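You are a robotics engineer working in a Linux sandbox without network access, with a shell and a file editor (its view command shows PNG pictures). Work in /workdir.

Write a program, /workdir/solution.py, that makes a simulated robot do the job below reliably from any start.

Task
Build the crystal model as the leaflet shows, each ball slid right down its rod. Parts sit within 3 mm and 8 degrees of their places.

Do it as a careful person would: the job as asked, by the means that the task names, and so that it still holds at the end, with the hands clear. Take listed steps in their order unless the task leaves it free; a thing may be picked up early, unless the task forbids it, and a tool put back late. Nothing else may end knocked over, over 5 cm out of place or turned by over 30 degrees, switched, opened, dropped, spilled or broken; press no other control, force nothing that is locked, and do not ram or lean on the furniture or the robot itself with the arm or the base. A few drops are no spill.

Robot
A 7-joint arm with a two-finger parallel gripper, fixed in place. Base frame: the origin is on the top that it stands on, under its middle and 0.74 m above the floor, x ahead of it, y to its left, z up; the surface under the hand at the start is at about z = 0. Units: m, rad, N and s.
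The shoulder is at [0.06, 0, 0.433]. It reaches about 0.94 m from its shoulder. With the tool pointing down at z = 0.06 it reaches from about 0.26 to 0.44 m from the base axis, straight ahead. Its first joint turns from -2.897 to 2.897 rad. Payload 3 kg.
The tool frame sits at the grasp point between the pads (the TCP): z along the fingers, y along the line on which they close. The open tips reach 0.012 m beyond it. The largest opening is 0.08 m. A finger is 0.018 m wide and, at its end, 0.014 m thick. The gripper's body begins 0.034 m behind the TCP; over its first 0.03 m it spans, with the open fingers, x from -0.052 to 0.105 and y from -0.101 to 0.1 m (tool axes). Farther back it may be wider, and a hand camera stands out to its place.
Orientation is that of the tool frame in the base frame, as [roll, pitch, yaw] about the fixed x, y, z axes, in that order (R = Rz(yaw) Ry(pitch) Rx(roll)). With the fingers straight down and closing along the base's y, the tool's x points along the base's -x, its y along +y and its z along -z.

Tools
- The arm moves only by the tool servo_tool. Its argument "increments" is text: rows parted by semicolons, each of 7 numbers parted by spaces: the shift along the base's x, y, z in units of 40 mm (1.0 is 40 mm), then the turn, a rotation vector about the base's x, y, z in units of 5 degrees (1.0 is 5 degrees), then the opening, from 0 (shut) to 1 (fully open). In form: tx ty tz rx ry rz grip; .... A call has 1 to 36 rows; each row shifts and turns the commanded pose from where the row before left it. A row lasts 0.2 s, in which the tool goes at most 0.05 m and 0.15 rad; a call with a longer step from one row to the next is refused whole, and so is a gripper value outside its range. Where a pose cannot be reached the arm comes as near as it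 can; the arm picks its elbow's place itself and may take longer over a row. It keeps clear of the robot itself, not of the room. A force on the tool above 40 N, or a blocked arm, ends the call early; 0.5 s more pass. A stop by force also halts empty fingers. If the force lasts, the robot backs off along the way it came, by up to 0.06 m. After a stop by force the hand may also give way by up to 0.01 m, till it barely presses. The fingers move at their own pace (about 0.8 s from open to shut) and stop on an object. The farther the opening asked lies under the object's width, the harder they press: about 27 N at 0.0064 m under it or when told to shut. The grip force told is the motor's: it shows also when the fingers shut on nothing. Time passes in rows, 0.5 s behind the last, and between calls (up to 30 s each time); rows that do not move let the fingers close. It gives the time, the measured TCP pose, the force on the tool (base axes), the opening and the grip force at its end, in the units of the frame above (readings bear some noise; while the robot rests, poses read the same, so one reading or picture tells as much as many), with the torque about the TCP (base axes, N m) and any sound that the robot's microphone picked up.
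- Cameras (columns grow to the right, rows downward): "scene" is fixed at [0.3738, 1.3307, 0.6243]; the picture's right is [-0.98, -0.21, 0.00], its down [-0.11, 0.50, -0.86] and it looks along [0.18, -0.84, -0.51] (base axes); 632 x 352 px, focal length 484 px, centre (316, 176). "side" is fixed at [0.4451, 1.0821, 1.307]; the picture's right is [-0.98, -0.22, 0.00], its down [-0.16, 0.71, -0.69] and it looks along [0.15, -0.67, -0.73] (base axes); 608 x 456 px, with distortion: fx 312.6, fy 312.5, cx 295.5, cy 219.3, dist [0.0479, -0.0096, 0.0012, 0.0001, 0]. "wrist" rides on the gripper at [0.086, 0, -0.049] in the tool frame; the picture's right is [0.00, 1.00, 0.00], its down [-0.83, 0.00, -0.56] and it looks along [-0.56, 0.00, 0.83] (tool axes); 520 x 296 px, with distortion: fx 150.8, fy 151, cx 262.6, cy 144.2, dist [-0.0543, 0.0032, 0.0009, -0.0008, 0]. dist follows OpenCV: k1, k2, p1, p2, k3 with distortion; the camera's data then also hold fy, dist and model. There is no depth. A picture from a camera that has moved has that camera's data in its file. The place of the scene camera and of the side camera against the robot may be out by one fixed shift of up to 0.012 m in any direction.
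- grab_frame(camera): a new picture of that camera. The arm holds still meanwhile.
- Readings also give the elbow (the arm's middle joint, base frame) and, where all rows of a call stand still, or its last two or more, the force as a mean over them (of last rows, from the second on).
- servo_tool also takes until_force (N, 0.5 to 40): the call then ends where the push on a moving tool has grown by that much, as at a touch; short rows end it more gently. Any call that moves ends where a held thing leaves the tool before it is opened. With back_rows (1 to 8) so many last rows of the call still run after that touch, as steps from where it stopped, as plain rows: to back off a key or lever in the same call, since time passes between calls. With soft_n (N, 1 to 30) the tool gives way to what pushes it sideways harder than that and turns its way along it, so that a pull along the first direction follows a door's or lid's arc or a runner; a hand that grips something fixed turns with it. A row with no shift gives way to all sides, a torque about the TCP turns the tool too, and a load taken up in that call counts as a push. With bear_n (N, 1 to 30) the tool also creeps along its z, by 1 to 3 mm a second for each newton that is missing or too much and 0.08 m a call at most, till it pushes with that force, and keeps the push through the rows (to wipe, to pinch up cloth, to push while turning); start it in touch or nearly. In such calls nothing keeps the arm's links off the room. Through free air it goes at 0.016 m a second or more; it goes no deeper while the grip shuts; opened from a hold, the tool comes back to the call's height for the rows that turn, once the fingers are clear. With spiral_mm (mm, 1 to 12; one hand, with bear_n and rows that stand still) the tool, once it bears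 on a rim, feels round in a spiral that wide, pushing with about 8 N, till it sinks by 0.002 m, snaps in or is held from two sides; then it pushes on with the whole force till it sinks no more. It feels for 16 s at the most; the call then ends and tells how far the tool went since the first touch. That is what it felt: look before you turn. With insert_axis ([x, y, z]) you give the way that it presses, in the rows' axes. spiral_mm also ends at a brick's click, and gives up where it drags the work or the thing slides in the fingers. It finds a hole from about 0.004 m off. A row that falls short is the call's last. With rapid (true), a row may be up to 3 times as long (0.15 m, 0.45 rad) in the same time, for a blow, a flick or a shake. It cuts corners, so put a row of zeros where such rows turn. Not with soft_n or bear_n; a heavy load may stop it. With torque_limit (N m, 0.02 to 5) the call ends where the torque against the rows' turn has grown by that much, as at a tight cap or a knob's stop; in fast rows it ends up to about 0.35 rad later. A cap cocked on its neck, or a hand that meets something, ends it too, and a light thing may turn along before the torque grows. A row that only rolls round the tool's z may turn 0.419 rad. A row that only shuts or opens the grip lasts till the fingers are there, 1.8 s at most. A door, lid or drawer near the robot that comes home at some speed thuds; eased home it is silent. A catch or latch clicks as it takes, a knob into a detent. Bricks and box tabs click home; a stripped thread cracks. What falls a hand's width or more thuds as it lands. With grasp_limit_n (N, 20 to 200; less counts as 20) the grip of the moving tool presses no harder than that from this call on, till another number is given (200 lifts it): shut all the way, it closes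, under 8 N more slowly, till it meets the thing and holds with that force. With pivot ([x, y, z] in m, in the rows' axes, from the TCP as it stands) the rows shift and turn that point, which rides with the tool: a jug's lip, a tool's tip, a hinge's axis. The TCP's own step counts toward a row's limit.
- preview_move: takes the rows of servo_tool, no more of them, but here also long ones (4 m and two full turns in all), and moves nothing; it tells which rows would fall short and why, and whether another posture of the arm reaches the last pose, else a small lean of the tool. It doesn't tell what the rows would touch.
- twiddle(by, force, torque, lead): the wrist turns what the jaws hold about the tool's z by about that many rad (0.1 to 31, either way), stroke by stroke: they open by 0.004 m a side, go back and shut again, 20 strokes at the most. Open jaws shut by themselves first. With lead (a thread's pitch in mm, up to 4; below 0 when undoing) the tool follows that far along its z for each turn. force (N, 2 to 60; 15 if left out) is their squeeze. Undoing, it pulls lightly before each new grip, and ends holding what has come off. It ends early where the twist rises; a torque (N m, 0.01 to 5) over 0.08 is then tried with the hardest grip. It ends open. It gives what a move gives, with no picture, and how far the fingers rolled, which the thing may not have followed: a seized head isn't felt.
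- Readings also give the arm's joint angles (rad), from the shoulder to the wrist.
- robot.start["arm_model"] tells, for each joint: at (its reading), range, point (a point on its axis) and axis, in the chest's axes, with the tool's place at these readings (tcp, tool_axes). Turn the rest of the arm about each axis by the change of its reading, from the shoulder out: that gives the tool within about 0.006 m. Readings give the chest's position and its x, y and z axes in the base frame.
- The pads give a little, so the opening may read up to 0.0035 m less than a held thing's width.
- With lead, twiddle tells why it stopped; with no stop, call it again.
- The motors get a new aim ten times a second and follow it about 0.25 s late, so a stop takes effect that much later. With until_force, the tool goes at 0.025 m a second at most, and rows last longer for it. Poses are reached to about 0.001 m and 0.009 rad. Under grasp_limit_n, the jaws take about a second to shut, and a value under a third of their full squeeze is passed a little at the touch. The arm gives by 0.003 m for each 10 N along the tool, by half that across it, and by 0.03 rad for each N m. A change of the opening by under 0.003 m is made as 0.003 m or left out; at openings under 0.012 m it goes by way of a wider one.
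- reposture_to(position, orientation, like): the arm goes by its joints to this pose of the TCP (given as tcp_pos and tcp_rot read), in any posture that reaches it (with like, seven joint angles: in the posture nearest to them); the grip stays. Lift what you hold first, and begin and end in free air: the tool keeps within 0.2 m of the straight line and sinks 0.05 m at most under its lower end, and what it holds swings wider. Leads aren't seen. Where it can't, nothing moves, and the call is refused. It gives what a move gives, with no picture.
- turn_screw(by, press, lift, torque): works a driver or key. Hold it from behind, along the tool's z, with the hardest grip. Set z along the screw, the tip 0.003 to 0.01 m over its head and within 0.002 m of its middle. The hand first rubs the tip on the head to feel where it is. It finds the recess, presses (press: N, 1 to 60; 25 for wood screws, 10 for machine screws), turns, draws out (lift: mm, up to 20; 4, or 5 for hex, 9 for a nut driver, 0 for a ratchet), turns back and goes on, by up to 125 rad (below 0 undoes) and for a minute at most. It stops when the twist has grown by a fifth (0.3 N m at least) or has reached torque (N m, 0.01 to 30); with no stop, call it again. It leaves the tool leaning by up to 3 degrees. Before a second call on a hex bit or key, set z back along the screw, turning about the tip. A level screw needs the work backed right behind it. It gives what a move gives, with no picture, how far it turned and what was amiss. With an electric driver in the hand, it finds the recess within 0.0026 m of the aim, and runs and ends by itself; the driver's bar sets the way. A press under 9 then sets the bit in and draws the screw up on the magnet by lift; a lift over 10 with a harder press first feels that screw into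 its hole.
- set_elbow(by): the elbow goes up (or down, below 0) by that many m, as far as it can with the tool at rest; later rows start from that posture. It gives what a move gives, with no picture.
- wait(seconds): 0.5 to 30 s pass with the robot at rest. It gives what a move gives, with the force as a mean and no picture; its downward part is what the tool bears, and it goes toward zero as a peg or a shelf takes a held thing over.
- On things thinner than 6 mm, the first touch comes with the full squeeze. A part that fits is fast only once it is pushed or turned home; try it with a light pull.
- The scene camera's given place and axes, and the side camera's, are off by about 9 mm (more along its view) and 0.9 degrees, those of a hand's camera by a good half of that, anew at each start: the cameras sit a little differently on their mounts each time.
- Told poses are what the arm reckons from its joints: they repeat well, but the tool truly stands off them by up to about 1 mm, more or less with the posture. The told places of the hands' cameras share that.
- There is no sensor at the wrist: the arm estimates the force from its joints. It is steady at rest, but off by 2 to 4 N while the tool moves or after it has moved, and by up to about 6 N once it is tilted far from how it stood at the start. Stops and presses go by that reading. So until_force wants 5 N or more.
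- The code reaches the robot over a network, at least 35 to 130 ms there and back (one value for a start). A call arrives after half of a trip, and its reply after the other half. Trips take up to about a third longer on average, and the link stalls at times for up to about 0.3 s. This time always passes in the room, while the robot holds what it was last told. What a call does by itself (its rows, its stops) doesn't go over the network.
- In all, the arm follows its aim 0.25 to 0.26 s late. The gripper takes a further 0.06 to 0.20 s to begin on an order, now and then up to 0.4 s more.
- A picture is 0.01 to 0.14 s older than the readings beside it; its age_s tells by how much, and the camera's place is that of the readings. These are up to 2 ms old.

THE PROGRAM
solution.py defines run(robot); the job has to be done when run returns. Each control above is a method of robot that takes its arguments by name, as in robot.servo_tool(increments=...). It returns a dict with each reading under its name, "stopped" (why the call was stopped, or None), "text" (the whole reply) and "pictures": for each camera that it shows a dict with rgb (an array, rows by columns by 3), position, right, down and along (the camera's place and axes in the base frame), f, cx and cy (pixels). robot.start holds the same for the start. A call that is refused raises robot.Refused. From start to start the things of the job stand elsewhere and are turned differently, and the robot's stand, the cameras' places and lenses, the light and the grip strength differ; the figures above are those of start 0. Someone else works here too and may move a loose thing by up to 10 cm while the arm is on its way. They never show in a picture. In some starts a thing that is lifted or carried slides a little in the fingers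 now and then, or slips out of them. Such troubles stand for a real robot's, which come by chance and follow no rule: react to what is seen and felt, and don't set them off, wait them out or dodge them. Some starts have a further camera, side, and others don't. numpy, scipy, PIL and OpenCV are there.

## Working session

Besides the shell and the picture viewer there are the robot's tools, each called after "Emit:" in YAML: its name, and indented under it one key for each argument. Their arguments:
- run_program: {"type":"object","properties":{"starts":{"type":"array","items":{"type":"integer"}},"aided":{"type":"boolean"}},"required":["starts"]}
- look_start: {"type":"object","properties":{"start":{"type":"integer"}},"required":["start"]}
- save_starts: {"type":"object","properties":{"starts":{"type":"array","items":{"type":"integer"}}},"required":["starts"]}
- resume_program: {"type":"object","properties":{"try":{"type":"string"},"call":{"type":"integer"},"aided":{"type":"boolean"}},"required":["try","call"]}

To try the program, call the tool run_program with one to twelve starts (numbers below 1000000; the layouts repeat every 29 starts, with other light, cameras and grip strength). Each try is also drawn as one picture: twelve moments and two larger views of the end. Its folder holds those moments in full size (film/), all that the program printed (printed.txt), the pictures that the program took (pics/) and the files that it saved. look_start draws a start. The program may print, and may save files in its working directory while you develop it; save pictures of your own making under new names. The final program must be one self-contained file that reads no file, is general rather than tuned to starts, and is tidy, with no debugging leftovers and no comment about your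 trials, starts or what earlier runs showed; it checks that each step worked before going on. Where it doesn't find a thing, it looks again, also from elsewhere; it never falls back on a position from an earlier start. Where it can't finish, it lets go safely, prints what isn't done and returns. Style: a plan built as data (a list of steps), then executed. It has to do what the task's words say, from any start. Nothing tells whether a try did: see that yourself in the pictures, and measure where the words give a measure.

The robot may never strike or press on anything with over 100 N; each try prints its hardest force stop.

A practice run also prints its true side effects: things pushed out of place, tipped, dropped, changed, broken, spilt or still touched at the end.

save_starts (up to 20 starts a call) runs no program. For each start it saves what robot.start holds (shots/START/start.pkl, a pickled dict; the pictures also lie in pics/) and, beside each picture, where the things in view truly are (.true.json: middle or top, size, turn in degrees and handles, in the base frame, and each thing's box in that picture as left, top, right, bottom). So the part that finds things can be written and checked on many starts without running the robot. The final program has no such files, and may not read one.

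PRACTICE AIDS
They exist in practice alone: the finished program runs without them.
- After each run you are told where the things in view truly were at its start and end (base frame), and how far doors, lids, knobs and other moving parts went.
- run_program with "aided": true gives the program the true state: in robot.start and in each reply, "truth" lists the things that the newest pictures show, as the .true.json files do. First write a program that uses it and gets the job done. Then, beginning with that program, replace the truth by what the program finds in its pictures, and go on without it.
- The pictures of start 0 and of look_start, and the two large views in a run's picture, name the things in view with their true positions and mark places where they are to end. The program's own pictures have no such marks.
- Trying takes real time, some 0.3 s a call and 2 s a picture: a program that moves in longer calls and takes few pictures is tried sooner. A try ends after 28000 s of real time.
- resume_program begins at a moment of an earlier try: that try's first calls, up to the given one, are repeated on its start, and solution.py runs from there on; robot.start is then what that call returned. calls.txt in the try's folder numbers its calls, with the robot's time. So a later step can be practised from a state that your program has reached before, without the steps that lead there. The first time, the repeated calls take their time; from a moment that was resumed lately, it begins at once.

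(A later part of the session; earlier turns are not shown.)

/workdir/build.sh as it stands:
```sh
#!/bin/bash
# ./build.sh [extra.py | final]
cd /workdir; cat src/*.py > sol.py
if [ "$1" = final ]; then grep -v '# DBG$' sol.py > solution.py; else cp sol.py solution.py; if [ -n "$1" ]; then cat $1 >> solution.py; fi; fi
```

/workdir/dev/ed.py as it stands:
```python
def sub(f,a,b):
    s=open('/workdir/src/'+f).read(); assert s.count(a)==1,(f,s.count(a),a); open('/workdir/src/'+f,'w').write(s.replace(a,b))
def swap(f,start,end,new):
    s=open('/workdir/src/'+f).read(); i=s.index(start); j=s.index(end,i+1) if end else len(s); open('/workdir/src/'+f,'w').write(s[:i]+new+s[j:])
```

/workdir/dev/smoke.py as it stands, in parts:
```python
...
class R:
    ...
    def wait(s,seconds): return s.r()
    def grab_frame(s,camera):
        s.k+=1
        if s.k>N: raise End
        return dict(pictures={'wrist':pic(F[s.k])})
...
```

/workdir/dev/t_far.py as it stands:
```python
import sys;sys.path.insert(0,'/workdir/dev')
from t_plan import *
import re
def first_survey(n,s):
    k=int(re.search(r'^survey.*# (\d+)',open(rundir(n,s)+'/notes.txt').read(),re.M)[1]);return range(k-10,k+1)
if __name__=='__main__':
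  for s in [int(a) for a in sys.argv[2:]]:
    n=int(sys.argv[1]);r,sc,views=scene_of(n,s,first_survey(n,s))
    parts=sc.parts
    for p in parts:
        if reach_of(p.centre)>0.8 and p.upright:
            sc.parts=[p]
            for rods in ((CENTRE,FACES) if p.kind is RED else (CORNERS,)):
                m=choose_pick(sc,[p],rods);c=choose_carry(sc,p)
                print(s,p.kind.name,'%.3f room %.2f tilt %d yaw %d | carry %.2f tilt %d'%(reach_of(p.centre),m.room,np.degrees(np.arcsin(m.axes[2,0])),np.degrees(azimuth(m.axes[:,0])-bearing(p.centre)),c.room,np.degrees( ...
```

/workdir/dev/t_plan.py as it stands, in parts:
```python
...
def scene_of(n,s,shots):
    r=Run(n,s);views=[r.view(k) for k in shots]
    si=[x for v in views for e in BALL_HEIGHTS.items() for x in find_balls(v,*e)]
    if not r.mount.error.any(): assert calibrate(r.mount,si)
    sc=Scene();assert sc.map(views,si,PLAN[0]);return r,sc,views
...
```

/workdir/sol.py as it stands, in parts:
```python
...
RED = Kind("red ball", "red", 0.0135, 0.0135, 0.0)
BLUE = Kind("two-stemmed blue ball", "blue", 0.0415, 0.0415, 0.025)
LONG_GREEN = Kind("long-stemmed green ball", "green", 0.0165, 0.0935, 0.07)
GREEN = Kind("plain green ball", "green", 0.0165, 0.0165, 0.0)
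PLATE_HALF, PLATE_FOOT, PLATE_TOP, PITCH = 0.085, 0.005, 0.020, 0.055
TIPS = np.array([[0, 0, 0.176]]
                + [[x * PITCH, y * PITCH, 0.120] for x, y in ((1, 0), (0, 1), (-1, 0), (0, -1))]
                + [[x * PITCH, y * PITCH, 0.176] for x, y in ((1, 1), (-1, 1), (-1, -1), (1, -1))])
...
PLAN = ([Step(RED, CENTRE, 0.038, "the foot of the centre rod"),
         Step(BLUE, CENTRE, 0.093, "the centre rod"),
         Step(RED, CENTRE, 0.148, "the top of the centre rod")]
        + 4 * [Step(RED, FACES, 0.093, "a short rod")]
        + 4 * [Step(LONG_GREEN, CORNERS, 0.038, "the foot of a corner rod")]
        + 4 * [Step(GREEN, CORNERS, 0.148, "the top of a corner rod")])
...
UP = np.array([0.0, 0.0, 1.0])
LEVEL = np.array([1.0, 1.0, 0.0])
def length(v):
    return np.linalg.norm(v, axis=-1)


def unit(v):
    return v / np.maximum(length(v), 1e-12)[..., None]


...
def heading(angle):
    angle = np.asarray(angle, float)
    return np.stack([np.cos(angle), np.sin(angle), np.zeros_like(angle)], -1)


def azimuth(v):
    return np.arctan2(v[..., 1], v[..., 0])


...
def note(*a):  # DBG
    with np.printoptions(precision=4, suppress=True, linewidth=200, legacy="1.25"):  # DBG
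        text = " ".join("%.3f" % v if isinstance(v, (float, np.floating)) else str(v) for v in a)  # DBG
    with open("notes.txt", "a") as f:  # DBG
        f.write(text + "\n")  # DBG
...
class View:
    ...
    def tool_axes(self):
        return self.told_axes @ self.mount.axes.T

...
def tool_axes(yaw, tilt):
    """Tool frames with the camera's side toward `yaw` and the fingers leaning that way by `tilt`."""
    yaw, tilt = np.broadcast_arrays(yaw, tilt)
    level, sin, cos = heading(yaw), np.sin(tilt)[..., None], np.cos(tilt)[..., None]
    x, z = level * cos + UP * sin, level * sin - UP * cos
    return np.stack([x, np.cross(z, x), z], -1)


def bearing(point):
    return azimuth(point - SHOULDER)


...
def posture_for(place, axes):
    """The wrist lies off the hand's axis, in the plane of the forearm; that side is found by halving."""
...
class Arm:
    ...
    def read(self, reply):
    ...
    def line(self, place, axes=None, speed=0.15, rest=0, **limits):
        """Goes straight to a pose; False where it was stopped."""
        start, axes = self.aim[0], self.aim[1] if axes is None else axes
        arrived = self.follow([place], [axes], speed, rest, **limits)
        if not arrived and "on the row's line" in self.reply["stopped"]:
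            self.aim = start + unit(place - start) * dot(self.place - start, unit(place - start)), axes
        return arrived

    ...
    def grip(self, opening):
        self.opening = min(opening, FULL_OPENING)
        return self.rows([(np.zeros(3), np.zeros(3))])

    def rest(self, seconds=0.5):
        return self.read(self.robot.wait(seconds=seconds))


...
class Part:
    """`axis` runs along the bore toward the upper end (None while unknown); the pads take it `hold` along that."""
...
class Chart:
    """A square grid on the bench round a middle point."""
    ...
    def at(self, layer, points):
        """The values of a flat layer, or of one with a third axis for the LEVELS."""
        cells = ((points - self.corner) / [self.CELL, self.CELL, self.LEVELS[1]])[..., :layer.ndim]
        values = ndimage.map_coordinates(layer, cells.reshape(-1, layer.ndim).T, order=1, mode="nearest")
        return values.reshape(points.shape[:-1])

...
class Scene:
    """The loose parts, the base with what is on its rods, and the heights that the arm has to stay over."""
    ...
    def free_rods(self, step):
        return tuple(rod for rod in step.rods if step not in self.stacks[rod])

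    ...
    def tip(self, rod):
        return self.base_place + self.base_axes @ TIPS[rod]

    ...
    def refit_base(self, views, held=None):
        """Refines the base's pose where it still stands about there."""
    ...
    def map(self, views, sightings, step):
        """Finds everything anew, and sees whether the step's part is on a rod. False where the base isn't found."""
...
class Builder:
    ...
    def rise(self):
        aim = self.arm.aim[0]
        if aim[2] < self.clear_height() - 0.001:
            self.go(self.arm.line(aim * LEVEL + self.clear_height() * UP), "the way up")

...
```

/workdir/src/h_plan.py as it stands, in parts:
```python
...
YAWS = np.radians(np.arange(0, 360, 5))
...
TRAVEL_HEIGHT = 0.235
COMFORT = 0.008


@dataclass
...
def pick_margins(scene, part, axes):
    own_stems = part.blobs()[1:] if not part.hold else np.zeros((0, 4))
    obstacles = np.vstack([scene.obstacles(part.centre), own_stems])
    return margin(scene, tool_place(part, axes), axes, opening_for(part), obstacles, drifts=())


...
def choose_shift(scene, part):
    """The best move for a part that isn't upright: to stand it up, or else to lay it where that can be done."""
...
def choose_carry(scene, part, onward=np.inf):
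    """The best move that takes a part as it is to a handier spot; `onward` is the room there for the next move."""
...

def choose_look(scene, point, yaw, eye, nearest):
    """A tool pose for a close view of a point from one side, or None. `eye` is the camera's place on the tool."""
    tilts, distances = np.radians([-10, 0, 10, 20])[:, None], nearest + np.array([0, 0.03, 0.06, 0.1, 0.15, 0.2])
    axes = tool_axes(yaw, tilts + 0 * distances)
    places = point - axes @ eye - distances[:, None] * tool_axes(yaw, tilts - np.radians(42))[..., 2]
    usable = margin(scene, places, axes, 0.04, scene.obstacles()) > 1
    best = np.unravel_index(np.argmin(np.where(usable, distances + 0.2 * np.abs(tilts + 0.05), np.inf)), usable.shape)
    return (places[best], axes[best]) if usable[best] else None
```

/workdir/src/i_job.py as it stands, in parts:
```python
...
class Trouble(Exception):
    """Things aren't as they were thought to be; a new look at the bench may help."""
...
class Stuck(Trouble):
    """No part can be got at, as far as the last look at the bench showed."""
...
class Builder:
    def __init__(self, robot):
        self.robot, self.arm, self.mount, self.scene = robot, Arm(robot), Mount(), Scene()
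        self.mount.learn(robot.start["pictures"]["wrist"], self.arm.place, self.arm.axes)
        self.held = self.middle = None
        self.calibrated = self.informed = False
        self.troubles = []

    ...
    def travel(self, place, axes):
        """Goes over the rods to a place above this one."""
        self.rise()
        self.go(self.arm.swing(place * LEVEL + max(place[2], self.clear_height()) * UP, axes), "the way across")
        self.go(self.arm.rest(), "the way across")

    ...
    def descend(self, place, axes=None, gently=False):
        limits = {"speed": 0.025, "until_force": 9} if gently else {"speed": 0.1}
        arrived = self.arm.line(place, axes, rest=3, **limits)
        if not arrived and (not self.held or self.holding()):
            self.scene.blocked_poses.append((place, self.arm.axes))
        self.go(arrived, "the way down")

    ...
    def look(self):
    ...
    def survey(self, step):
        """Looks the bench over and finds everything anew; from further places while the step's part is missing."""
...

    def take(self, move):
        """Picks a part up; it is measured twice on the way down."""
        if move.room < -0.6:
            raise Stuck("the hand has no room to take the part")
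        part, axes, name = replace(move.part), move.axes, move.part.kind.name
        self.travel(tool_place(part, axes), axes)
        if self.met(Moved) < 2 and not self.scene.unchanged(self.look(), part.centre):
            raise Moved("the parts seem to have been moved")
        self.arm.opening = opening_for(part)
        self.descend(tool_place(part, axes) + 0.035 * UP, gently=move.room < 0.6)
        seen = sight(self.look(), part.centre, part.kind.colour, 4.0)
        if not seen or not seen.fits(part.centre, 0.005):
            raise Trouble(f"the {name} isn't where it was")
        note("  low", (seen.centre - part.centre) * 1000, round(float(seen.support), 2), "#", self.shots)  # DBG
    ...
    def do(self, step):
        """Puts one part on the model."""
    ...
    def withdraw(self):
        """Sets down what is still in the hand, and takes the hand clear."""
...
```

```bash
cd /workdir && python3 - <<'EOF'
import sys;sys.path.insert(0,'dev')
from ed import *
sub('h_plan.py','def choose_look(','''def choose_drag(scene, part, dragged):
    """The shift of the base, over bare bench, that takes its rods farthest from a part; None where none helps."""
    def plate_gaps(points):
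        return length(np.maximum(np.abs((points - scene.base_place) @ scene.base_axes)[..., :2] - PLATE_HALF, 0))

    shifts = (np.array([0.02, 0.033, 0.045, 0.06, 0.08])[:, None, None] * heading(YAWS[::3])).reshape(-1, 3)
    shifts = shifts[length(shifts + dragged) <= DRAG_LIMIT + 1e-6]
    taken = scene.chart.points[(scene.room == 0) & (length(scene.chart.points - scene.base_place) < 0.22)]
    blobs = np.concatenate([other.blobs() for other in scene.parts])
    points = np.vstack([taken[plate_gaps(taken) > 0.006], blobs[:, :3]])
    wanted = np.minimum(plate_gaps(points) - 0.001, np.r_[np.full(len(points) - len(blobs), 0.005), blobs[:, 3] + 0.005])
    shifts = [shift for shift in shifts if all((plate_gaps(points - k * shift) >= wanted).all() for k in (0.3, 0.6, 1))]
    rods = scene.base_place + TIPS @ scene.base_axes.T

    def clearance(shift):
        return length((rods + shift - part.centre) * LEVEL).min()

    best = max(shifts, key=clearance, default=np.zeros(3))
    return best if clearance(best) > clearance(np.zeros(3)) + 0.01 else None


def choose_look(''')
sub('h_plan.py','COMFORT = 0.008\n','COMFORT = 0.008\nDRAG_LIMIT = 0.045\n')
EOF
./build.sh; cat > dev/t_drag.py <<'EOF'
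import sys;sys.path.insert(0,'/workdir/dev')
from t_far import *
import copy
def shifted(sc,shift):
    s=copy.copy(sc);s.base_place=sc.base_place+shift;P=s.chart.points
    out=lambda b:(np.abs(((P-b)@sc.base_axes)[...,:2])-PLATE_HALF).max(-1)
    old,new=out(sc.base_place)<0.004,out(s.base_place)<0.004
    s.relief=np.where(new,PLATE_TOP,np.where(old,0,sc.relief));s.steps=np.where(s.relief>0.06,0,s.relief)
    s.room=ndimage.distance_transform_edt(((sc.room>0)|old)&~new)*Chart.CELL
    return s
def pickroom(sc,p):
    if p.upright: m=choose_carry(sc,p)
    else: m=choose_shift(sc,p)
    return float(pick_margins(sc,m.part,m.axes))
if __name__=='__main__':
  n=int(sys.argv[1]);rng=np.random.default_rng(int(sys.argv[2]))
  for s in [int(a) for a in sys.argv[3:]]:
    r,sc,views=scene_of(n,s,first_survey(n,s));parts=sc.parts
    for kind in (RED,RED,RED,GREEN,GREEN,BLUE,LONG_GREEN,LONG_GREEN):
        sc.stacks=[[] for _ in TIPS];done={RED:4,GREEN:12,BLUE:1,LONG_GREEN:8}[kind]
        sc.parts=list(parts)
        for st in PLAN[:done]:
            sc.stacks[sc.free_rods(st)[0]].append(st);c=[p for p in sc.parts if p.kind is st.kind]
            if c: sc.parts.remove(c[0])
        while True:
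            c=sc.base_place+heading(bearing(sc.base_place)+np.pi+rng.normal(0,0.9))*rng.uniform(0.09,0.15);c[2]=kind.radius
            a=heading(rng.uniform(0,6.28));a=unit(a-(0.14 if kind is LONG_GREEN else -0.16)*UP)
            p=Part(kind,c,a);b=p.blobs()
            if (sc.chart.at(sc.room,b[:,:3])>b[:,3]-0.005).all() and all(length(q.centre-c)>0.05 for q in sc.parts): break
        sc.parts.append(p);r0=pickroom(sc,p);txt=''
        if r0<0.2:
            for lim in (0.045,0.08):
                sol.DRAG_LIMIT=lim;d=choose_drag(sc,p,np.zeros(3))
                txt+=' | %.3f: '%lim+('none' if d is None else '%.3f at %d -> %.2f'%(length(d),np.degrees(azimuth(d)-bearing(sc.base_place)),pickroom(shifted(sc,d),p)))
        print(s,kind.name[:5],'d %.3f ang %d room %.2f'%(length((c-sc.base_place)*LEVEL),np.degrees((azimuth(c-sc.base_place)-bearing(sc.base_place))%(2*np.pi)),r0),txt,flush=True)
EOF
(python3 dev/t_drag.py 23 0 135 132 141 142 143 > /tmp/c1.txt 2>&1 &  python3 dev/t_drag.py 23 1 144 146 147 148 131 > /tmp/c2.txt 2>&1; wait); cat /tmp/c1.txt /tmp/c2.txt
```

```text
135 red b d 0.106 ang 186 room -0.26  | 0.045: 0.045 at 18 -> 1.17 | 0.080: 0.080 at 3 -> 1.51
135 red b d 0.139 ang 185 room 0.84 
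135 red b d 0.134 ang 247 room 1.11 
135 plain d 0.139 ang 114 room 1.00 
135 plain d 0.142 ang 142 room 0.14  | 0.045: 0.045 at -26 -> 1.31 | 0.080: 0.080 at -26 -> 1.07
135 two-s d 0.130 ang 250 room 0.62 
135 long- d 0.140 ang 272 room 1.14 
135 long- d 0.143 ang 117 room 0.95 
132 red b d 0.102 ang 157 room -0.17  | 0.045: 0.045 at -30 -> 1.08 | 0.080: 0.080 at -30 -> 1.27
132 red b d 0.108 ang 154 room 0.00  | 0.045: 0.045 at -30 -> 0.34 | 0.080: 0.080 at -30 -> 0.34
132 red b d 0.147 ang 231 room 1.06 
132 plain d 0.118 ang 145 room -0.01  | 0.045: 0.045 at -30 -> 1.08 | 0.080: 0.080 at -15 -> 0.71
132 plain d 0.134 ang 160 room -0.05  | 0.045: 0.045 at -15 -> 1.05 | 0.080: 0.080 at -15 -> 1.26
132 two-s d 0.148 ang 141 room 0.52 
132 long- d 0.148 ang 192 room 0.32 
132 long- d 0.119 ang 149 room 0.29 
141 red b d 0.145 ang 205 room 1.00 
141 red b d 0.117 ang 124 room 0.92 
141 red b d 0.133 ang 199 room 1.17 
141 plain d 0.121 ang 176 room 0.29 
141 plain d 0.140 ang 140 room 1.05 
141 two-s d 0.139 ang 198 room 0.96 
141 long- d 0.113 ang 195 room 0.56 
141 long- d 0.149 ang 56 room 0.11  | 0.045: 0.045 at -133 -> 0.71 | 0.080: 0.080 at -148 -> 0.81
142 red b d 0.121 ang 177 room 0.64 
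142 red b d 0.109 ang 264 room 0.95 
142 red b d 0.139 ang 182 room 0.97 
142 plain d 0.146 ang 211 room 0.87 
142 plain d 0.133 ang 169 room 0.78 
142 two-s d 0.145 ang 169 room 0.63 
142 long- d 0.130 ang 155 room 0.56 
142 long- d 0.118 ang 299 room 0.22 
143 red b d 0.145 ang 169 room 0.86 
143 red b d 0.120 ang 176 room 0.12  | 0.045: 0.045 at -3 -> 1.09 | 0.080: 0.080 at -3 -> 1.51
143 red b d 0.125 ang 128 room 0.82 
143 plain d 0.119 ang 242 room 1.20 
143 plain d 0.148 ang 119 room 1.47 
143 two-s d 0.139 ang 19 room -0.49  | 0.045: 0.045 at -183 -> 0.28 | 0.080: 0.080 at -183 -> 0.71
143 long- d 0.137 ang 132 room 0.59 
143 long- d 0.138 ang 145 room -0.21  | 0.045: 0.045 at -18 -> 1.13 | 0.080: 0.080 at -3 -> 1.17
144 red b d 0.147 ang 197 room 0.42 
144 red b d 0.115 ang 152 room 0.45 
144 red b d 0.135 ang 195 room -0.10  | 0.045: 0.045 at 3 -> 1.05 | 0.080: 0.080 at -11 -> 1.05
144 plain d 0.137 ang 142 room 0.57 
144 plain d 0.119 ang 165 room -0.33  | 0.045: 0.045 at -11 -> 1.25 | 0.080: 0.080 at -11 -> 0.52
144 two-s d 0.127 ang 160 room 0.33 
144 long- d 0.121 ang 174 room 0.56 
144 long- d 0.143 ang 227 room 0.42 
146 red b d 0.140 ang 129 room 0.34 
146 red b d 0.128 ang 155 room -0.29  | 0.045: 0.045 at 0 -> 1.46 | 0.080: 0.080 at 0 -> 1.65
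146 red b d 0.099 ang 94 room -1.10  | 0.045: 0.045 at -74 -> 1.54 | 0.080: 0.045 at -74 -> 1.54
146 plain d 0.115 ang 164 room -0.46  | 0.045: 0.045 at 0 -> 1.15 | 0.080: 0.080 at 0 -> 1.24
146 plain d 0.130 ang 193 room 0.29 
146 two-s d 0.136 ang 219 room 0.78 
146 long- d 0.129 ang 106 room 0.56 
146 long- d 0.140 ang 214 room 0.38 
147 red b d 0.117 ang 52 room 0.69 
147 red b d 0.109 ang 136 room -0.39  | 0.045: 0.045 at -9 -> 1.22 | 0.080: 0.080 at -9 -> 1.06
147 red b d 0.136 ang 207 room -0.53  | 0.045: 0.045 at 35 -> 1.21 | 0.080: 0.080 at 5 -> 1.21
147 plain d 0.126 ang 170 room 0.15  | 0.045: 0.045 at -24 -> 1.11 | 0.080: 0.080 at -9 -> 1.11
147 plain d 0.120 ang 130 room -0.31  | 0.045: 0.045 at -24 -> 1.19 | 0.080: 0.080 at -9 -> 0.72
147 two-s d 0.137 ang 177 room -1.49  | 0.045: 0.045 at -24 -> -1.49 | 0.080: 0.080 at -9 -> -1.49
147 long- d 0.114 ang 133 room 0.56 
147 long- d 0.149 ang 214 room -0.18  | 0.045: 0.045 at 35 -> 0.27 | 0.080: 0.080 at 5 -> 0.27
148 red b d 0.128 ang 149 room 1.58 
148 red b d 0.117 ang 119 room 0.54 
148 red b d 0.141 ang 328 room -1.15  | 0.045: 0.045 at -213 -> 0.08 | 0.080: 0.080 at -213 -> 0.58
148 plain d 0.128 ang 139 room 0.97 
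148 plain d 0.119 ang 229 room 1.07 
148 two-s d 0.127 ang 205 room -0.80  | 0.045: 0.045 at -3 -> 0.87 | 0.080: 0.080 at -3 -> 1.14
148 long- d 0.130 ang 200 room 0.95 
148 long- d 0.111 ang 134 room -0.19  | 0.045: 0.045 at -33 -> 0.90 | 0.080: 0.080 at -18 -> 1.10
131 red b d 0.125 ang 164 room -0.63  | 0.045: 0.045 at 19 -> 0.83 | 0.080: 0.080 at 4 -> 1.03
131 red b d 0.140 ang 224 room -0.05  | 0.045: 0.045 at 34 -> 0.49 | 0.080: 0.080 at 19 -> 0.48
131 red b d 0.124 ang 187 room -0.46  | 0.045: 0.045 at 4 -> 0.40 | 0.080: 0.080 at 4 -> 0.83
131 plain d 0.114 ang 180 room -1.01  | 0.045: 0.045 at -10 -> 0.08 | 0.080: 0.080 at 4 -> 1.11
131 plain d 0.125 ang 164 room -0.53  | 0.045: 0.045 at 19 -> 0.29 | 0.080: 0.080 at 4 -> 0.40
131 two-s d 0.128 ang 251 room 0.40 
131 long- d 0.138 ang 126 room 0.53 
131 long- d 0.122 ang 123 room 0.28 
```

```bash
cd /workdir && python3 - <<'EOF'
import sys;sys.path.insert(0,'dev')
from ed import *
swap('h_plan.py','def choose_drag(','def choose_look(','''def choose_slide(scene, part, slid):
    """The base's shift over bare bench that takes its rods farthest from a part; None where that's no help."""
    def plate_gaps(shift):
        local = (points - scene.base_place - shift) @ scene.base_axes
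        return length(np.maximum(np.abs(local[..., :2]) - PLATE_HALF, 0))

    def clearance(shift):
        return min(length((scene.base_place + shift + TIPS @ scene.base_axes.T - part.centre) * LEVEL).min(), 0.13)

    blobs = np.concatenate([other.blobs() for other in scene.parts])
    points = np.vstack([blobs[:, :3], scene.chart.points[scene.room == 0]])
    gaps, radii = plate_gaps(0), np.r_[blobs[:, 3], np.zeros(len(points) - len(blobs))]
    near = (gaps > 0.006) & (gaps < 0.12)
    points, wanted = points[near], np.minimum(gaps - 0.001, radii + 0.005)[near]
    shifts = (np.linspace(0.02, SLIDE_LIMIT, 3)[:, None, None] * heading(YAWS[::3])).reshape(-1, 3)
    shifts = [shift for shift in shifts if length(slid + shift) < SLIDE_LIMIT + 0.001
              and all((plate_gaps(share * shift) >= wanted).all() for share in (0.3, 0.6, 1))]
    best = max(shifts, key=clearance, default=0)
    return best if clearance(best) > clearance(0) + 0.015 else None


''')
sub('h_plan.py','DRAG_LIMIT = 0.045','SLIDE_LIMIT = 0.044')
sub('i_job.py','''        self.held = self.middle = None
''','''        self.held = self.middle = None
        self.slid = np.zeros(3)
''')
sub('i_job.py','''    def take(self, move):
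        """Picks a part up; it is measured twice on the way down."""
        if move.room < -0.6:
            raise Stuck("the hand has no room to take the part")
        part, axes, name = replace(move.part), move.axes, move.part.kind.name
''','''    def slide_base(self, shift):
        """Draws the base a little way over the bench, by the top of its centre rod."""
        place = self.scene.tip(0) - 0.024 * UP
        choices = tool_axes(azimuth(shift) + np.radians([-90, 90]), 0.0)
        axes = choices[np.argmax(posture_for(np.array([place, place]), choices).ease)]
        self.arm.opening = 0.05
        self.travel(place, axes)
        if not self.scene.refit_base([self.look()]):
            raise Trouble("the base isn't where it was")
        place = self.scene.tip(0) - 0.024 * UP
        self.descend(place, gently=True)
        self.arm.grip(0.0)
        note("slide", shift, self.arm.width, self.arm.force)  # DBG
        self.arm.line(place + shift, speed=0.02, rest=2, until_force=15)
        note("  slid", self.arm.place - place, self.arm.width, self.arm.force, self.arm.reply["stopped"])  # DBG
        self.slid += (self.arm.place - place) * LEVEL
        self.arm.grip(0.05)

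    def take(self, move):
        """Picks a part up; it is measured twice on the way down."""
        part, axes, name = replace(move.part), move.axes, move.part.kind.name
        shift = choose_slide(self.scene, part, self.slid) if pick_margins(self.scene, part, axes) < 0 else None
        if shift is not None:
            self.slide_base(shift)
            raise Trouble(f"the base had to be slid away from the {name}")
        if move.room < -0.6:
            raise Stuck(f"the hand has no room to take the {name}")
''')
EOF
./build.sh; sed -i 's/sol.DRAG_LIMIT=lim;d=choose_drag/d=choose_slide/; s/for lim in (0.045,0.08)/for lim in (0.045,)/' dev/t_drag.py
timeout 500 python3 dev/t_drag.py 23 1 144 146 147 2>&1 | grep "|"
cat > dev/p_go.py <<'EOF'


# ---- probe: goes on from a resumed moment with so many steps done
def run(robot):
    import json
    b = Builder(robot)
    b.arm.opening = 0.04
    b.arm.grip(0.04)
    done = DONE
    for step in PLAN[:done]:
        pass
    b.middle = MIDDLE
    b.survey(PLAN[0]) if done else None
    for k in range(done):
        if b.scene.steps_done == k:
            b.scene.map(b._views, b._sightings, PLAN[k])
    note("resumed with", b.scene.steps_done)
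    for step in PLAN[b.scene.steps_done:LAST]:
        b.do(step)
    b.withdraw()
    print("done", b.scene.steps_done)


_map = Scene.map


def keep(self, views, sightings, step):
    Builder._views, Builder._sightings = views, sightings
    return _map(self, views, sightings, step)


Scene.map = keep
EOF
tail -3 runs/023_start131/calls.txt; tail -3 runs/025_start3/calls.txt
```

```text
144 red b d 0.135 ang 195 room -0.10  | 0.045: 0.044 at 3 -> 1.05
144 plain d 0.119 ang 165 room -0.33  | 0.045: 0.044 at -11 -> 1.25
146 red b d 0.128 ang 155 room -0.29  | 0.045: 0.044 at 0 -> 1.43
146 red b d 0.099 ang 94 room -1.10  | 0.045: 0.044 at -74 -> 1.54
146 plain d 0.115 ang 164 room -0.46  | 0.045: 0.044 at 15 -> 1.03
147 red b d 0.109 ang 136 room -0.39  | 0.045: 0.044 at -9 -> 1.17
147 red b d 0.136 ang 207 room -0.53  | 0.045: 0.044 at 35 -> 1.21
147 plain d 0.126 ang 170 room 0.15  | 0.045: 0.044 at -24 -> 1.11
147 plain d 0.120 ang 130 room -0.31  | 0.045: 0.044 at -24 -> 1.19
147 two-s d 0.137 ang 177 room -1.49  | 0.045: 0.044 at -24 -> -1.49
147 long- d 0.149 ang 214 room -0.18  | 0.045: 0.044 at 50 -> 0.27
615 949.3 s servo_tool
616 949.3 s grab_frame
617 957.0 s servo_tool
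288 436.0 s servo_tool
289 436.1 s grab_frame
290 440.5 s servo_tool
```

```bash
cd /workdir && python3 - <<'EOF'
import sys;sys.path.insert(0,'dev')
from ed import *
sub('h_plan.py','''    return best if clearance(best) > clearance(0) + 0.015 else None''','''    on_plate = scene.chart.at(scene.relief, part.centre) > 0.9 * PLATE_TOP
    return best if clearance(best) > clearance(0) + 0.015 and not on_plate else None''')
EOF
(cat dev/p_go.py; echo "DONE, LAST, MIDDLE = 6, 8, 0.70") > /tmp/p.py; ./build.sh /tmp/p.py
```

```text
(no output)
```

Emit:
resume_program:
  try: "023_start131"
  call: 617
  aided: true

```text
start 131: the program crashed; ended at 957 s after 0 calls; force stops 0; side effects: none; picture: runs/026_start131/film.png
truly, at the start (base frame, m): crystal model base middle [0.521, 0.391, 0.088], turned -135.0 degrees; long-stemmed green ball middle [0.821, 0.183, 0.063], turned 133.0 degrees; plain green ball middle [0.869, 0.229, 0.025], turned 133.0 degrees; long-stemmed green ball middle [0.781, 0.225, 0.063], turned 133.0 degrees; plain green ball middle [0.829, 0.271, 0.025], turned 133.0 degrees; long-stemmed green ball middle [0.742, 0.267, 0.063], turned 133.0 degrees; plain green ball middle [0.789, 0.313, 0.025], turned 133.0 degrees; long-stemmed green ball middle [0.681, 0.316, 0.063], turned 120.0 degrees; plain green ball middle [0.699, 0.381, 0.017], turned 128.0 degrees; red ball middle [0.457, 0.547, 0.021], turned 135.0 degrees; red ball middle [0.375, 0.629, 0.021], turned 135.0 degrees; red ball middle [0.255, 0.578, 0.013], turned -16.0 degrees; red ball middle [0.504, 0.593, 0.021], turned 135.0 degrees; red ball middle [0.463, 0.634, 0.021], turned 135.0 degrees; red ball middle [0.422, 0.675, 0.021], turned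 135.0 degrees; two-stemmed blue ball middle [0.416, 0.588, 0.05], turned 135.0 degrees
truly, at the end (base frame, m): crystal model base middle [0.521, 0.391, 0.088], turned -135.0 degrees; long-stemmed green ball middle [0.821, 0.183, 0.063], turned 133.0 degrees; plain green ball middle [0.869, 0.229, 0.025], turned 133.0 degrees; long-stemmed green ball middle [0.781, 0.225, 0.063], turned 133.0 degrees; plain green ball middle [0.829, 0.271, 0.025], turned 133.0 degrees; long-stemmed green ball middle [0.742, 0.267, 0.063], turned 133.0 degrees; plain green ball middle [0.789, 0.313, 0.025], turned 133.0 degrees; long-stemmed green ball middle [0.681, 0.316, 0.063], turned 120.0 degrees; plain green ball middle [0.699, 0.381, 0.017], turned 128.0 degrees; red ball middle [0.56, 0.43, 0.093], turned 148.0 degrees; red ball middle [0.46, 0.31, 0.014], turned 15.0 degrees; red ball middle [0.482, 0.43, 0.093], turned -53.0 degrees; red ball middle [0.521, 0.391, 0.147], turned 132.0 degrees; red ball middle [0.52, 0.391, 0.038], turned 122.0 degrees; red ball middle [0.559, 0.352, 0.093], turned -125.0 degrees; two-stemmed blue ball middle [0.52, 0.391, 0.093], turned 124.0 degrees
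Traceback (most recent call last):
  File "solution.py", line 1984, in run
    b = Builder(robot)
  File "solution.py", line 1560, in __init__
    self.mount.learn(robot.start["pictures"]["wrist"], self.arm.place, self.arm.axes)
                     ~~~~~~~~~~~~~~~~~~~~~~~^^^^^^^^^
KeyError: 'wrist'
```

```bash
cd /workdir && sed -i 's/    import json/    robot.start = robot.grab_frame(camera="wrist")/' dev/p_go.py && (cat dev/p_go.py; echo "DONE, LAST, MIDDLE = 6, 8, 0.70") > /tmp/p.py; ./build.sh /tmp/p.py
```

```text
(no output)
```

Emit:
resume_program:
  try: "023_start131"
  call: 617
  aided: true

```text
start 131: the program crashed; ended at 957 s after 1 calls; force stops 0; side effects: none; picture: runs/027_start131/film.png
truly, at the start (base frame, m): crystal model base middle [0.521, 0.391, 0.088], turned -135.0 degrees; long-stemmed green ball middle [0.821, 0.183, 0.063], turned 133.0 degrees; plain green ball middle [0.869, 0.229, 0.025], turned 133.0 degrees; long-stemmed green ball middle [0.781, 0.225, 0.063], turned 133.0 degrees; plain green ball middle [0.829, 0.271, 0.025], turned 133.0 degrees; long-stemmed green ball middle [0.742, 0.267, 0.063], turned 133.0 degrees; plain green ball middle [0.789, 0.313, 0.025], turned 133.0 degrees; long-stemmed green ball middle [0.681, 0.316, 0.063], turned 120.0 degrees; plain green ball middle [0.699, 0.381, 0.017], turned 128.0 degrees; red ball middle [0.457, 0.547, 0.021], turned 135.0 degrees; red ball middle [0.375, 0.629, 0.021], turned 135.0 degrees; red ball middle [0.255, 0.578, 0.013], turned -16.0 degrees; red ball middle [0.504, 0.593, 0.021], turned 135.0 degrees; red ball middle [0.463, 0.634, 0.021], turned 135.0 degrees; red ball middle [0.422, 0.675, 0.021], turned 135.0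 degrees; two-stemmed blue ball middle [0.416, 0.588, 0.05], turned 135.0 degrees
truly, at the end (base frame, m): crystal model base middle [0.521, 0.391, 0.088], turned -135.0 degrees; long-stemmed green ball middle [0.821, 0.183, 0.063], turned 133.0 degrees; plain green ball middle [0.869, 0.229, 0.025], turned 133.0 degrees; long-stemmed green ball middle [0.781, 0.225, 0.063], turned 133.0 degrees; plain green ball middle [0.829, 0.271, 0.025], turned 133.0 degrees; long-stemmed green ball middle [0.742, 0.267, 0.063], turned 133.0 degrees; plain green ball middle [0.789, 0.313, 0.025], turned 133.0 degrees; long-stemmed green ball middle [0.681, 0.316, 0.063], turned 120.0 degrees; plain green ball middle [0.699, 0.381, 0.017], turned 128.0 degrees; red ball middle [0.56, 0.43, 0.093], turned 148.0 degrees; red ball middle [0.46, 0.31, 0.014], turned 15.0 degrees; red ball middle [0.482, 0.43, 0.093], turned -53.0 degrees; red ball middle [0.521, 0.391, 0.147], turned 132.0 degrees; red ball middle [0.52, 0.391, 0.038], turned 122.0 degrees; red ball middle [0.559, 0.352, 0.093], turned -125.0 degrees; two-stemmed blue ball middle [0.52, 0.391, 0.093], turned 124.0 degrees
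Traceback (most recent call last):
  File "solution.py", line 1984, in run
    b = Builder(robot)
  File "solution.py", line 1559, in __init__
    self.robot, self.arm, self.mount, self.scene = robot, Arm(robot), Mount(), Scene()
                                                          ~~~^^^^^^^
  File "solution.py", line 503, in __init__
    self.read(robot.start)
    ~~~~~~~~~^^^^^^^^^^^^^
  File "solution.py", line 508, in read
    self.place, self.axes = tool_pose(reply)
                            ~~~~~~~~~^^^^^^^
  File "solution.py", line 149, in tool_pose
    return np.array(reply["tcp_pos"], float), Rotation.from_euler("xyz", reply["tcp_rot"]).as_matrix()
                    ~~~~~^^^^^^^^^^^
KeyError: 'tcp_pos'
```

```bash
cd /workdir && sed -i 's/    robot.start = robot.grab_frame(camera="wrist")/    robot.start = {**robot.wait(seconds=0.5), "pictures": robot.grab_frame(camera="wrist")["pictures"]}/' dev/p_go.py && (cat dev/p_go.py; echo "DONE, LAST, MIDDLE = 6, 8, 0.70") > /tmp/p.py; ./build.sh /tmp/p.py
```

```text
(no output)
```

Emit:
resume_program:
  try: "023_start131"
  call: 617
  aided: true

```text
start 131: the program crashed; ended at 1066 s after 74 calls; force stops 1, the hardest at 40 N; side effects: cell red3 is still touched; picture: runs/028_start131/film.png
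truly, at the start (base frame, m): crystal model base middle [0.521, 0.391, 0.088], turned -135.0 degrees; long-stemmed green ball middle [0.821, 0.183, 0.063], turned 133.0 degrees; plain green ball middle [0.869, 0.229, 0.025], turned 133.0 degrees; long-stemmed green ball middle [0.781, 0.225, 0.063], turned 133.0 degrees; plain green ball middle [0.829, 0.271, 0.025], turned 133.0 degrees; long-stemmed green ball middle [0.742, 0.267, 0.063], turned 133.0 degrees; plain green ball middle [0.789, 0.313, 0.025], turned 133.0 degrees; long-stemmed green ball middle [0.681, 0.316, 0.063], turned 120.0 degrees; plain green ball middle [0.699, 0.381, 0.017], turned 128.0 degrees; red ball middle [0.457, 0.547, 0.021], turned 135.0 degrees; red ball middle [0.375, 0.629, 0.021], turned 135.0 degrees; red ball middle [0.255, 0.578, 0.013], turned -16.0 degrees; red ball middle [0.504, 0.593, 0.021], turned 135.0 degrees; red ball middle [0.463, 0.634, 0.021], turned 135.0 degrees; red ball middle [0.422, 0.675, 0.021], turned 135.0 degrees; two-stemmed blue ball middle [0.416, 0.588, 0.05], turned 135.0 degrees
truly, at the end (base frame, m): crystal model base middle [0.521, 0.391, 0.088], turned -135.0 degrees; long-stemmed green ball middle [0.821, 0.183, 0.063], turned 133.0 degrees; plain green ball middle [0.869, 0.229, 0.025], turned 133.0 degrees; long-stemmed green ball middle [0.781, 0.225, 0.063], turned 133.0 degrees; plain green ball middle [0.829, 0.271, 0.025], turned 133.0 degrees; long-stemmed green ball middle [0.742, 0.267, 0.063], turned 133.0 degrees; plain green ball middle [0.789, 0.313, 0.025], turned 133.0 degrees; long-stemmed green ball middle [0.681, 0.316, 0.063], turned 120.0 degrees; plain green ball middle [0.699, 0.381, 0.017], turned 128.0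 degrees; red ball middle [0.56, 0.43, 0.093], turned 148.0 degrees; red ball middle [0.46, 0.31, 0.014], turned 15.0 degrees; red ball middle [0.482, 0.43, 0.093], turned -53.0 degrees; red ball middle [0.521, 0.391, 0.148], turned 131.0 degrees; red ball middle [0.52, 0.391, 0.038], turned 122.0 degrees; red ball middle [0.559, 0.352, 0.093], turned -125.0 degrees; two-stemmed blue ball middle [0.521, 0.391, 0.093], turned 124.0 degrees
Traceback (most recent call last):
  File "solution.py", line 1991, in run
    b.survey(PLAN[0]) if done else None
    ~~~~~~~~^^^^^^^^^
  File "solution.py", line 1674, in survey
    self.follow_clues(views)
    ~~~~~~~~~~~~~~~~~^^^^^^^
  File "solution.py", line 1685, in follow_clues
    part = self.inspect(colour, clue, 0.22)
  File "solution.py", line 1699, in inspect
    self.descend(*pose)
    ~~~~~~~~~~~~^^^^^^^
  File "solution.py", line 1618, in descend
    self.go(arrived, "the way down")
    ~~~~~~~^^^^^^^^^^^^^^^^^^^^^^^^^
  File "solution.py", line 1576, in go
    raise Trouble(f"{what} was blocked")
<run_path>.Trouble: the way down was blocked
```

```bash
cd /workdir && tail -12 runs/028_start131/notes.txt | cut -c1-200; python3 - <<'EOF'
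s=open('dev/p_go.py').read()
s=s.replace("""    b.survey(PLAN[0]) if done else None
""","""    b.follow_clues = lambda views: None
    b.scene.missing = lambda *a: 0
    b.survey(PLAN[0])
    del b.follow_clues, b.scene.missing
""")
open('dev/p_go.py','w').write(s)
EOF
(cat dev/p_go.py; echo "DONE, LAST, MIDDLE = 6, 8, 0.70") > /tmp/p.py; ./build.sh /tmp/p.py
```

```text
   ss green [0.8694 0.2277 0.0247] -0.136 0.010
   ss green [0.7814 0.2244 0.025 ] 0.146 0.146
   ss green [0.8294 0.2699 0.0246] -0.153 0.000
   id green [0.7896 0.3121 0.0243] 6 hole 0.689 0.689 3.200
   id green [0.6993 0.3805 0.0166] 6 hole 0.677 0.677 3.200
   id green [0.8694 0.2277 0.0247] 5 hole 0.667 0.662 7.844
   id green [0.8294 0.2699 0.0246] 5 hole 0.684 0.684 5.989
   id red [0.4592 0.3094 0.0155] 6 hole 0.240 -0.204 70.722
   clue red [0.4501 0.3066 0.0477] 0.609
   clue red [0.5089 0.4602 0.0399] 0.515
   clue red [0.53   0.4075 0.0167] 0.500
  inspect red ball [0.4595 0.3102 0.0146] None true err [-0.5  0.2  0.6] tilt 110 # 16
```

Emit:
resume_program:
  try: "023_start131"
  call: 617
  aided: true

```text
start 131: the program crashed; ended at 1804 s after 530 calls; force stops 0; side effects: none; picture: runs/029_start131/film.png
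truly, at the start (base frame, m): crystal model base middle [0.521, 0.391, 0.088], turned -135.0 degrees; long-stemmed green ball middle [0.821, 0.183, 0.063], turned 133.0 degrees; plain green ball middle [0.869, 0.229, 0.025], turned 133.0 degrees; long-stemmed green ball middle [0.781, 0.225, 0.063], turned 133.0 degrees; plain green ball middle [0.829, 0.271, 0.025], turned 133.0 degrees; long-stemmed green ball middle [0.742, 0.267, 0.063], turned 133.0 degrees; plain green ball middle [0.789, 0.313, 0.025], turned 133.0 degrees; long-stemmed green ball middle [0.681, 0.316, 0.063], turned 120.0 degrees; plain green ball middle [0.699, 0.381, 0.017], turned 128.0 degrees; red ball middle [0.457, 0.547, 0.021], turned 135.0 degrees; red ball middle [0.375, 0.629, 0.021], turned 135.0 degrees; red ball middle [0.255, 0.578, 0.013], turned -16.0 degrees; red ball middle [0.504, 0.593, 0.021], turned 135.0 degrees; red ball middle [0.463, 0.634, 0.021], turned 135.0 degrees; red ball middle [0.422, 0.675, 0.021], turned 135.0 degrees; two-stemmed blue ball middle [0.416, 0.588, 0.05], turned 135.0 degrees
truly, at the end (base frame, m): crystal model base middle [0.521, 0.391, 0.088], turned -135.0 degrees; long-stemmed green ball middle [0.821, 0.183, 0.063], turned 133.0 degrees; plain green ball middle [0.869, 0.229, 0.025], turned 133.0 degrees; long-stemmed green ball middle [0.781, 0.225, 0.063], turned 133.0 degrees; plain green ball middle [0.829, 0.271, 0.025], turned 133.0 degrees; long-stemmed green ball middle [0.742, 0.267, 0.063], turned 133.0 degrees; plain green ball middle [0.789, 0.313, 0.025], turned 133.0 degrees; long-stemmed green ball middle [0.681, 0.316, 0.063], turned 120.0 degrees; plain green ball middle [0.699, 0.381, 0.017], turned 128.0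 degrees; red ball middle [0.559, 0.429, 0.093], turned 148.0 degrees; red ball middle [0.46, 0.311, 0.014], turned 16.0 degrees; red ball middle [0.482, 0.43, 0.093], turned -54.0 degrees; red ball middle [0.521, 0.391, 0.147], turned 117.0 degrees; red ball middle [0.52, 0.391, 0.038], turned 122.0 degrees; red ball middle [0.559, 0.352, 0.093], turned -125.0 degrees; two-stemmed blue ball middle [0.52, 0.391, 0.093], turned 124.0 degrees
Trouble: the base had to be slid away from the red ball.
Trouble: the base had to be slid away from the red ball.
Trouble: the base had to be slid away from the red ball.
Trouble: the base had to be slid away from the red ball.
Trouble: the base had to be slid away from the red ball.
Trouble: the base had to be slid away from the red ball.
Trouble: the base had to be slid away from the red ball.
Trouble: the base had to be slid away from the red ball.
Traceback (most recent call last):
  File "solution.py", line 2000, in run
    b.do(step)
    ~~~~^^^^^^
  File "solution.py", line 1957, in do
    raise GivenUp(f"the {step.kind.name} couldn't be put on {step.where}")
<run_path>.GivenUp: the red ball couldn't be put on a short rod
```

```bash
cd /workdir; grep -n "slid\|^shift\|LEANT\|SOUND" runs/029_start131/notes.txt | cut -c1-260
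```

```text
101:shift red ball [0.4597 0.3103 0.0145] None 0.000 -0.860 [0.3301 0.5336 0.    ] [-1. -1.]
103:slide [0.022  0.0381 0.    ] 0.029 [1.7 1.4 0.5]
104:  slid [0.0019 0.001  0.    ] 0.029 [-3.9 -6.4  0.9] stopped in row 4: the force on the tool changed by as much as was asked; the commanded pose now lies on the row's line, as far along as the tool got
105:TROUBLE the base had to be slid away from the red ball None 0.050 1083.500 # 17
125:shift red ball [0.4594 0.3106 0.0146] None 0.000 -0.878 [0.3301 0.5336 0.    ] [-1. -1.]
127:slide [0.016  0.0277 0.    ] 0.029 [2.3 1.1 0.1]
128:  slid [0.0013 0.0006 0.0004] 0.029 [-3.3 -4.5  1.8] stopped in row 4: the force on the tool changed by as much as was asked; the commanded pose now lies on the row's line, as far along as the tool got
129:TROUBLE the base had to be slid away from the red ball None 0.050 1184.900 # 34
149:shift red ball [0.4595 0.3106 0.0146] None 0.000 -0.884 [0.3301 0.5336 0.    ] [-1. -1.]
151:slide [0.016  0.0277 0.    ] 0.029 [0.7 0.  0.1]
152:  slid [ 0.0021  0.0014 -0.0001] 0.029 [-4.2 -6.4  0.3] stopped in row 4: the force on the tool changed by as much as was asked; the commanded pose now lies on the row's line, as far along as the tool got
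153:TROUBLE the base had to be slid away from the red ball None 0.050 1288.600 # 51
173:shift red ball [0.4596 0.3104 0.0145] None 0.000 -0.856 [0.3301 0.5336 0.    ] [-1. -1.]
175:slide [0.016  0.0277 0.    ] 0.029 [2.4 1.5 0.5]
176:  slid [0.0014 0.001  0.0008] 0.029 [-3.4 -3.9  1.1] stopped in row 4: the force on the tool changed by as much as was asked; the commanded pose now lies on the row's line, as far along as the tool got
177:TROUBLE the base had to be slid away from the red ball None 0.050 1393.800 # 68
197:shift red ball [0.4597 0.3106 0.0142] [-0.3083  0.8898  0.3364] 0.000 -0.866 [0.3621 0.4696 0.    ] [-1. -1.]
199:slide [0.016  0.0277 0.    ] 0.029 [3.7 1.4 0.5]
200:  slid [0.0018 0.0007 0.0004] 0.029 [-4.8 -5.7  1.8] stopped in row 4: the force on the tool changed by as much as was asked; the commanded pose now lies on the row's line, as far along as the tool got
201:TROUBLE the base had to be slid away from the red ball None 0.050 1500.500 # 85
221:shift red ball [0.4596 0.3104 0.0143] None 0.000 -0.873 [0.3301 0.5336 0.    ] [-1. -1.]
223:slide [0.016  0.0277 0.    ] 0.028 [2.4 1.4 1. ]
224:  slid [0.0019 0.0008 0.0002] 0.028 [-4.2 -5.5  2.7] stopped in row 4: the force on the tool changed by as much as was asked; the commanded pose now lies on the row's line, as far along as the tool got
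225:TROUBLE the base had to be slid away from the red ball None 0.050 1601.300 # 102
245:shift red ball [0.4597 0.3105 0.0141] None 0.000 -0.847 [0.3301 0.5336 0.    ] [-1. -1.]
247:slide [0.016  0.0277 0.    ] 0.028 [1.2 0.7 0.4]
248:  slid [0.0017 0.0012 0.0005] 0.028 [-5.5 -6.6  1.8] stopped in row 4: the force on the tool changed by as much as was asked; the commanded pose now lies on the row's line, as far along as the tool got
249:TROUBLE the base had to be slid away from the red ball None 0.050 1701.400 # 119
269:shift red ball [0.4594 0.3105 0.0145] None 0.000 -0.876 [0.3301 0.5336 0.    ] [-1. -1.]
271:slide [0.016  0.0277 0.    ] 0.028 [ 1.5 -0.2  0.4]
272:  slid [0.0016 0.0006 0.0006] 0.028 [-5.2 -7.3  1.8] stopped in row 4: the force on the tool changed by as much as was asked; the commanded pose now lies on the row's line, as far along as the tool got
273:TROUBLE the base had to be slid away from the red ball None 0.050 1803.700 # 136
```

```bash
cd /workdir && cat > dev/p_lift.py <<'EOF'


def run(robot):
    robot.start = {**robot.wait(seconds=0.5), "pictures": robot.grab_frame(camera="wrist")["pictures"]}
    b = Builder(robot)
    arm = b.arm

    def base():
        t = [t for t in robot.grab_frame(camera="wrist")["truth"] if "base" in t["name"]][0]
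        return np.round(t["centre"], 4), t.get("tilt"), t.get("turn")

    tip = np.array([0.5207, 0.391, 0.176])
    shift = np.array([0.022, 0.038, 0])
    axes = tool_axes(azimuth(shift) - np.pi / 2, 0.0)
    arm.opening = 0.02
    b.travel(tip, axes)
    print(base())
    place = tip + 0.0005 * UP
    print(arm.line(place, speed=0.025, rest=2, until_force=9), arm.place, arm.force)
    arm.grip(0.0)
    arm.rest(); print("grip", arm.width, arm.force, arm.reply["gripper_force"])
    for k in range(1, 7):
        arm.line(place + 0.002 * k * UP, speed=0.01, rest=3)
        print(k, np.round((arm.place - place) * 1000, 1), arm.force, arm.reply["moment"], arm.reply["stopped"], base())
    print(arm.line(arm.aim[0] + shift, speed=0.02, rest=3, until_force=20), np.round((arm.place - place) * 1000, 1), arm.force, base())
    arm.line(place + shift, speed=0.01, rest=2, until_force=25)
    print(np.round((arm.place - place) * 1000, 1), arm.force)
    arm.grip(0.02)
    b.rise()
    print(base())
EOF
./build.sh dev/p_lift.py
```

```text
(no output)
```

Emit:
resume_program:
  try: "023_start131"
  call: 617
  aided: true

```text
start 131: the program ran to its end; ended at 985 s after 26 calls; force stops 0; side effects: none; picture: runs/030_start131/film.png
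truly, at the start (base frame, m): crystal model base middle [0.521, 0.391, 0.088], turned -135.0 degrees; long-stemmed green ball middle [0.821, 0.183, 0.063], turned 133.0 degrees; plain green ball middle [0.869, 0.229, 0.025], turned 133.0 degrees; long-stemmed green ball middle [0.781, 0.225, 0.063], turned 133.0 degrees; plain green ball middle [0.829, 0.271, 0.025], turned 133.0 degrees; long-stemmed green ball middle [0.742, 0.267, 0.063], turned 133.0 degrees; plain green ball middle [0.789, 0.313, 0.025], turned 133.0 degrees; long-stemmed green ball middle [0.681, 0.316, 0.063], turned 120.0 degrees; plain green ball middle [0.699, 0.381, 0.017], turned 128.0 degrees; red ball middle [0.457, 0.547, 0.021], turned 135.0 degrees; red ball middle [0.375, 0.629, 0.021], turned 135.0 degrees; red ball middle [0.255, 0.578, 0.013], turned -16.0 degrees; red ball middle [0.504, 0.593, 0.021], turned 135.0 degrees; red ball middle [0.463, 0.634, 0.021], turned 135.0 degrees; red ball middle [0.422, 0.675, 0.021], turned 135.0 degrees; two-stemmed blue ball middle [0.416, 0.588, 0.05], turned 135.0 degrees
truly, at the end (base frame, m): crystal model base middle [0.543, 0.429, 0.088], turned -135.0 degrees; long-stemmed green ball middle [0.821, 0.183, 0.063], turned 133.0 degrees; plain green ball middle [0.869, 0.229, 0.025], turned 133.0 degrees; long-stemmed green ball middle [0.781, 0.225, 0.063], turned 133.0 degrees; plain green ball middle [0.829, 0.271, 0.025], turned 133.0 degrees; long-stemmed green ball middle [0.742, 0.267, 0.063], turned 133.0 degrees; plain green ball middle [0.789, 0.313, 0.025], turned 133.0 degrees; long-stemmed green ball middle [0.681, 0.316, 0.063], turned 120.0 degrees; plain green ball middle [0.699, 0.381, 0.017], turned 128.0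 degrees; red ball middle [0.582, 0.468, 0.093], turned 149.0 degrees; red ball middle [0.46, 0.308, 0.014], turned 10.0 degrees; red ball middle [0.504, 0.468, 0.093], turned -53.0 degrees; red ball middle [0.542, 0.43, 0.147], turned 132.0 degrees; red ball middle [0.542, 0.43, 0.038], turned 122.0 degrees; red ball middle [0.581, 0.39, 0.093], turned -124.0 degrees; two-stemmed blue ball middle [0.542, 0.43, 0.093], turned 124.0 degrees
(array([0.521, 0.391, 0.088]), 0, None)
True [0.5209 0.3913 0.1766] [-0.2  0.3  0.9]
grip 0.0048 [-0.9 -0.6  0.8] 27.5
1 [0.  0.1 0. ] [ 0.6  1.1 -4.8] [-0.12, -0.12, -0.03] None (array([0.521, 0.391, 0.088]), 0, None)
2 [0. 0. 0.] [  0.8   1.2 -10.9] [-0.11, -0.15, -0.06] None (array([0.521, 0.391, 0.088]), 0, None)
3 [-0.3 -0.1  1.3] [ -0.1   0.7 -13.6] [-0.13, -0.08, -0.08] None (array([0.52 , 0.391, 0.09 ]), 0, None)
4 [-0.3 -0.2  3. ] [  0.1   0.8 -14.1] [-0.12, -0.06, -0.06] None (array([0.52 , 0.391, 0.091]), 0, None)
5 [0.  0.4 5.2] [ -0.1   0.7 -13.9] [-0.09, -0.06, -0.04] None (array([0.521, 0.391, 0.093]), 0, None)
6 [-0.4  0.   7. ] [  0.    0.2 -14.1] [-0.05, -0.05, -0.07] None (array([0.52 , 0.391, 0.095]), 0, None)
True [22.3 38.5 11.8] [ -0.1  -1.1 -15.6] (array([0.543, 0.429, 0.1  ]), 0, None)
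[22.  38.   0.1] [  0.1  -0.1 -14.7]
(array([0.543, 0.429, 0.088]), 0, None)
```

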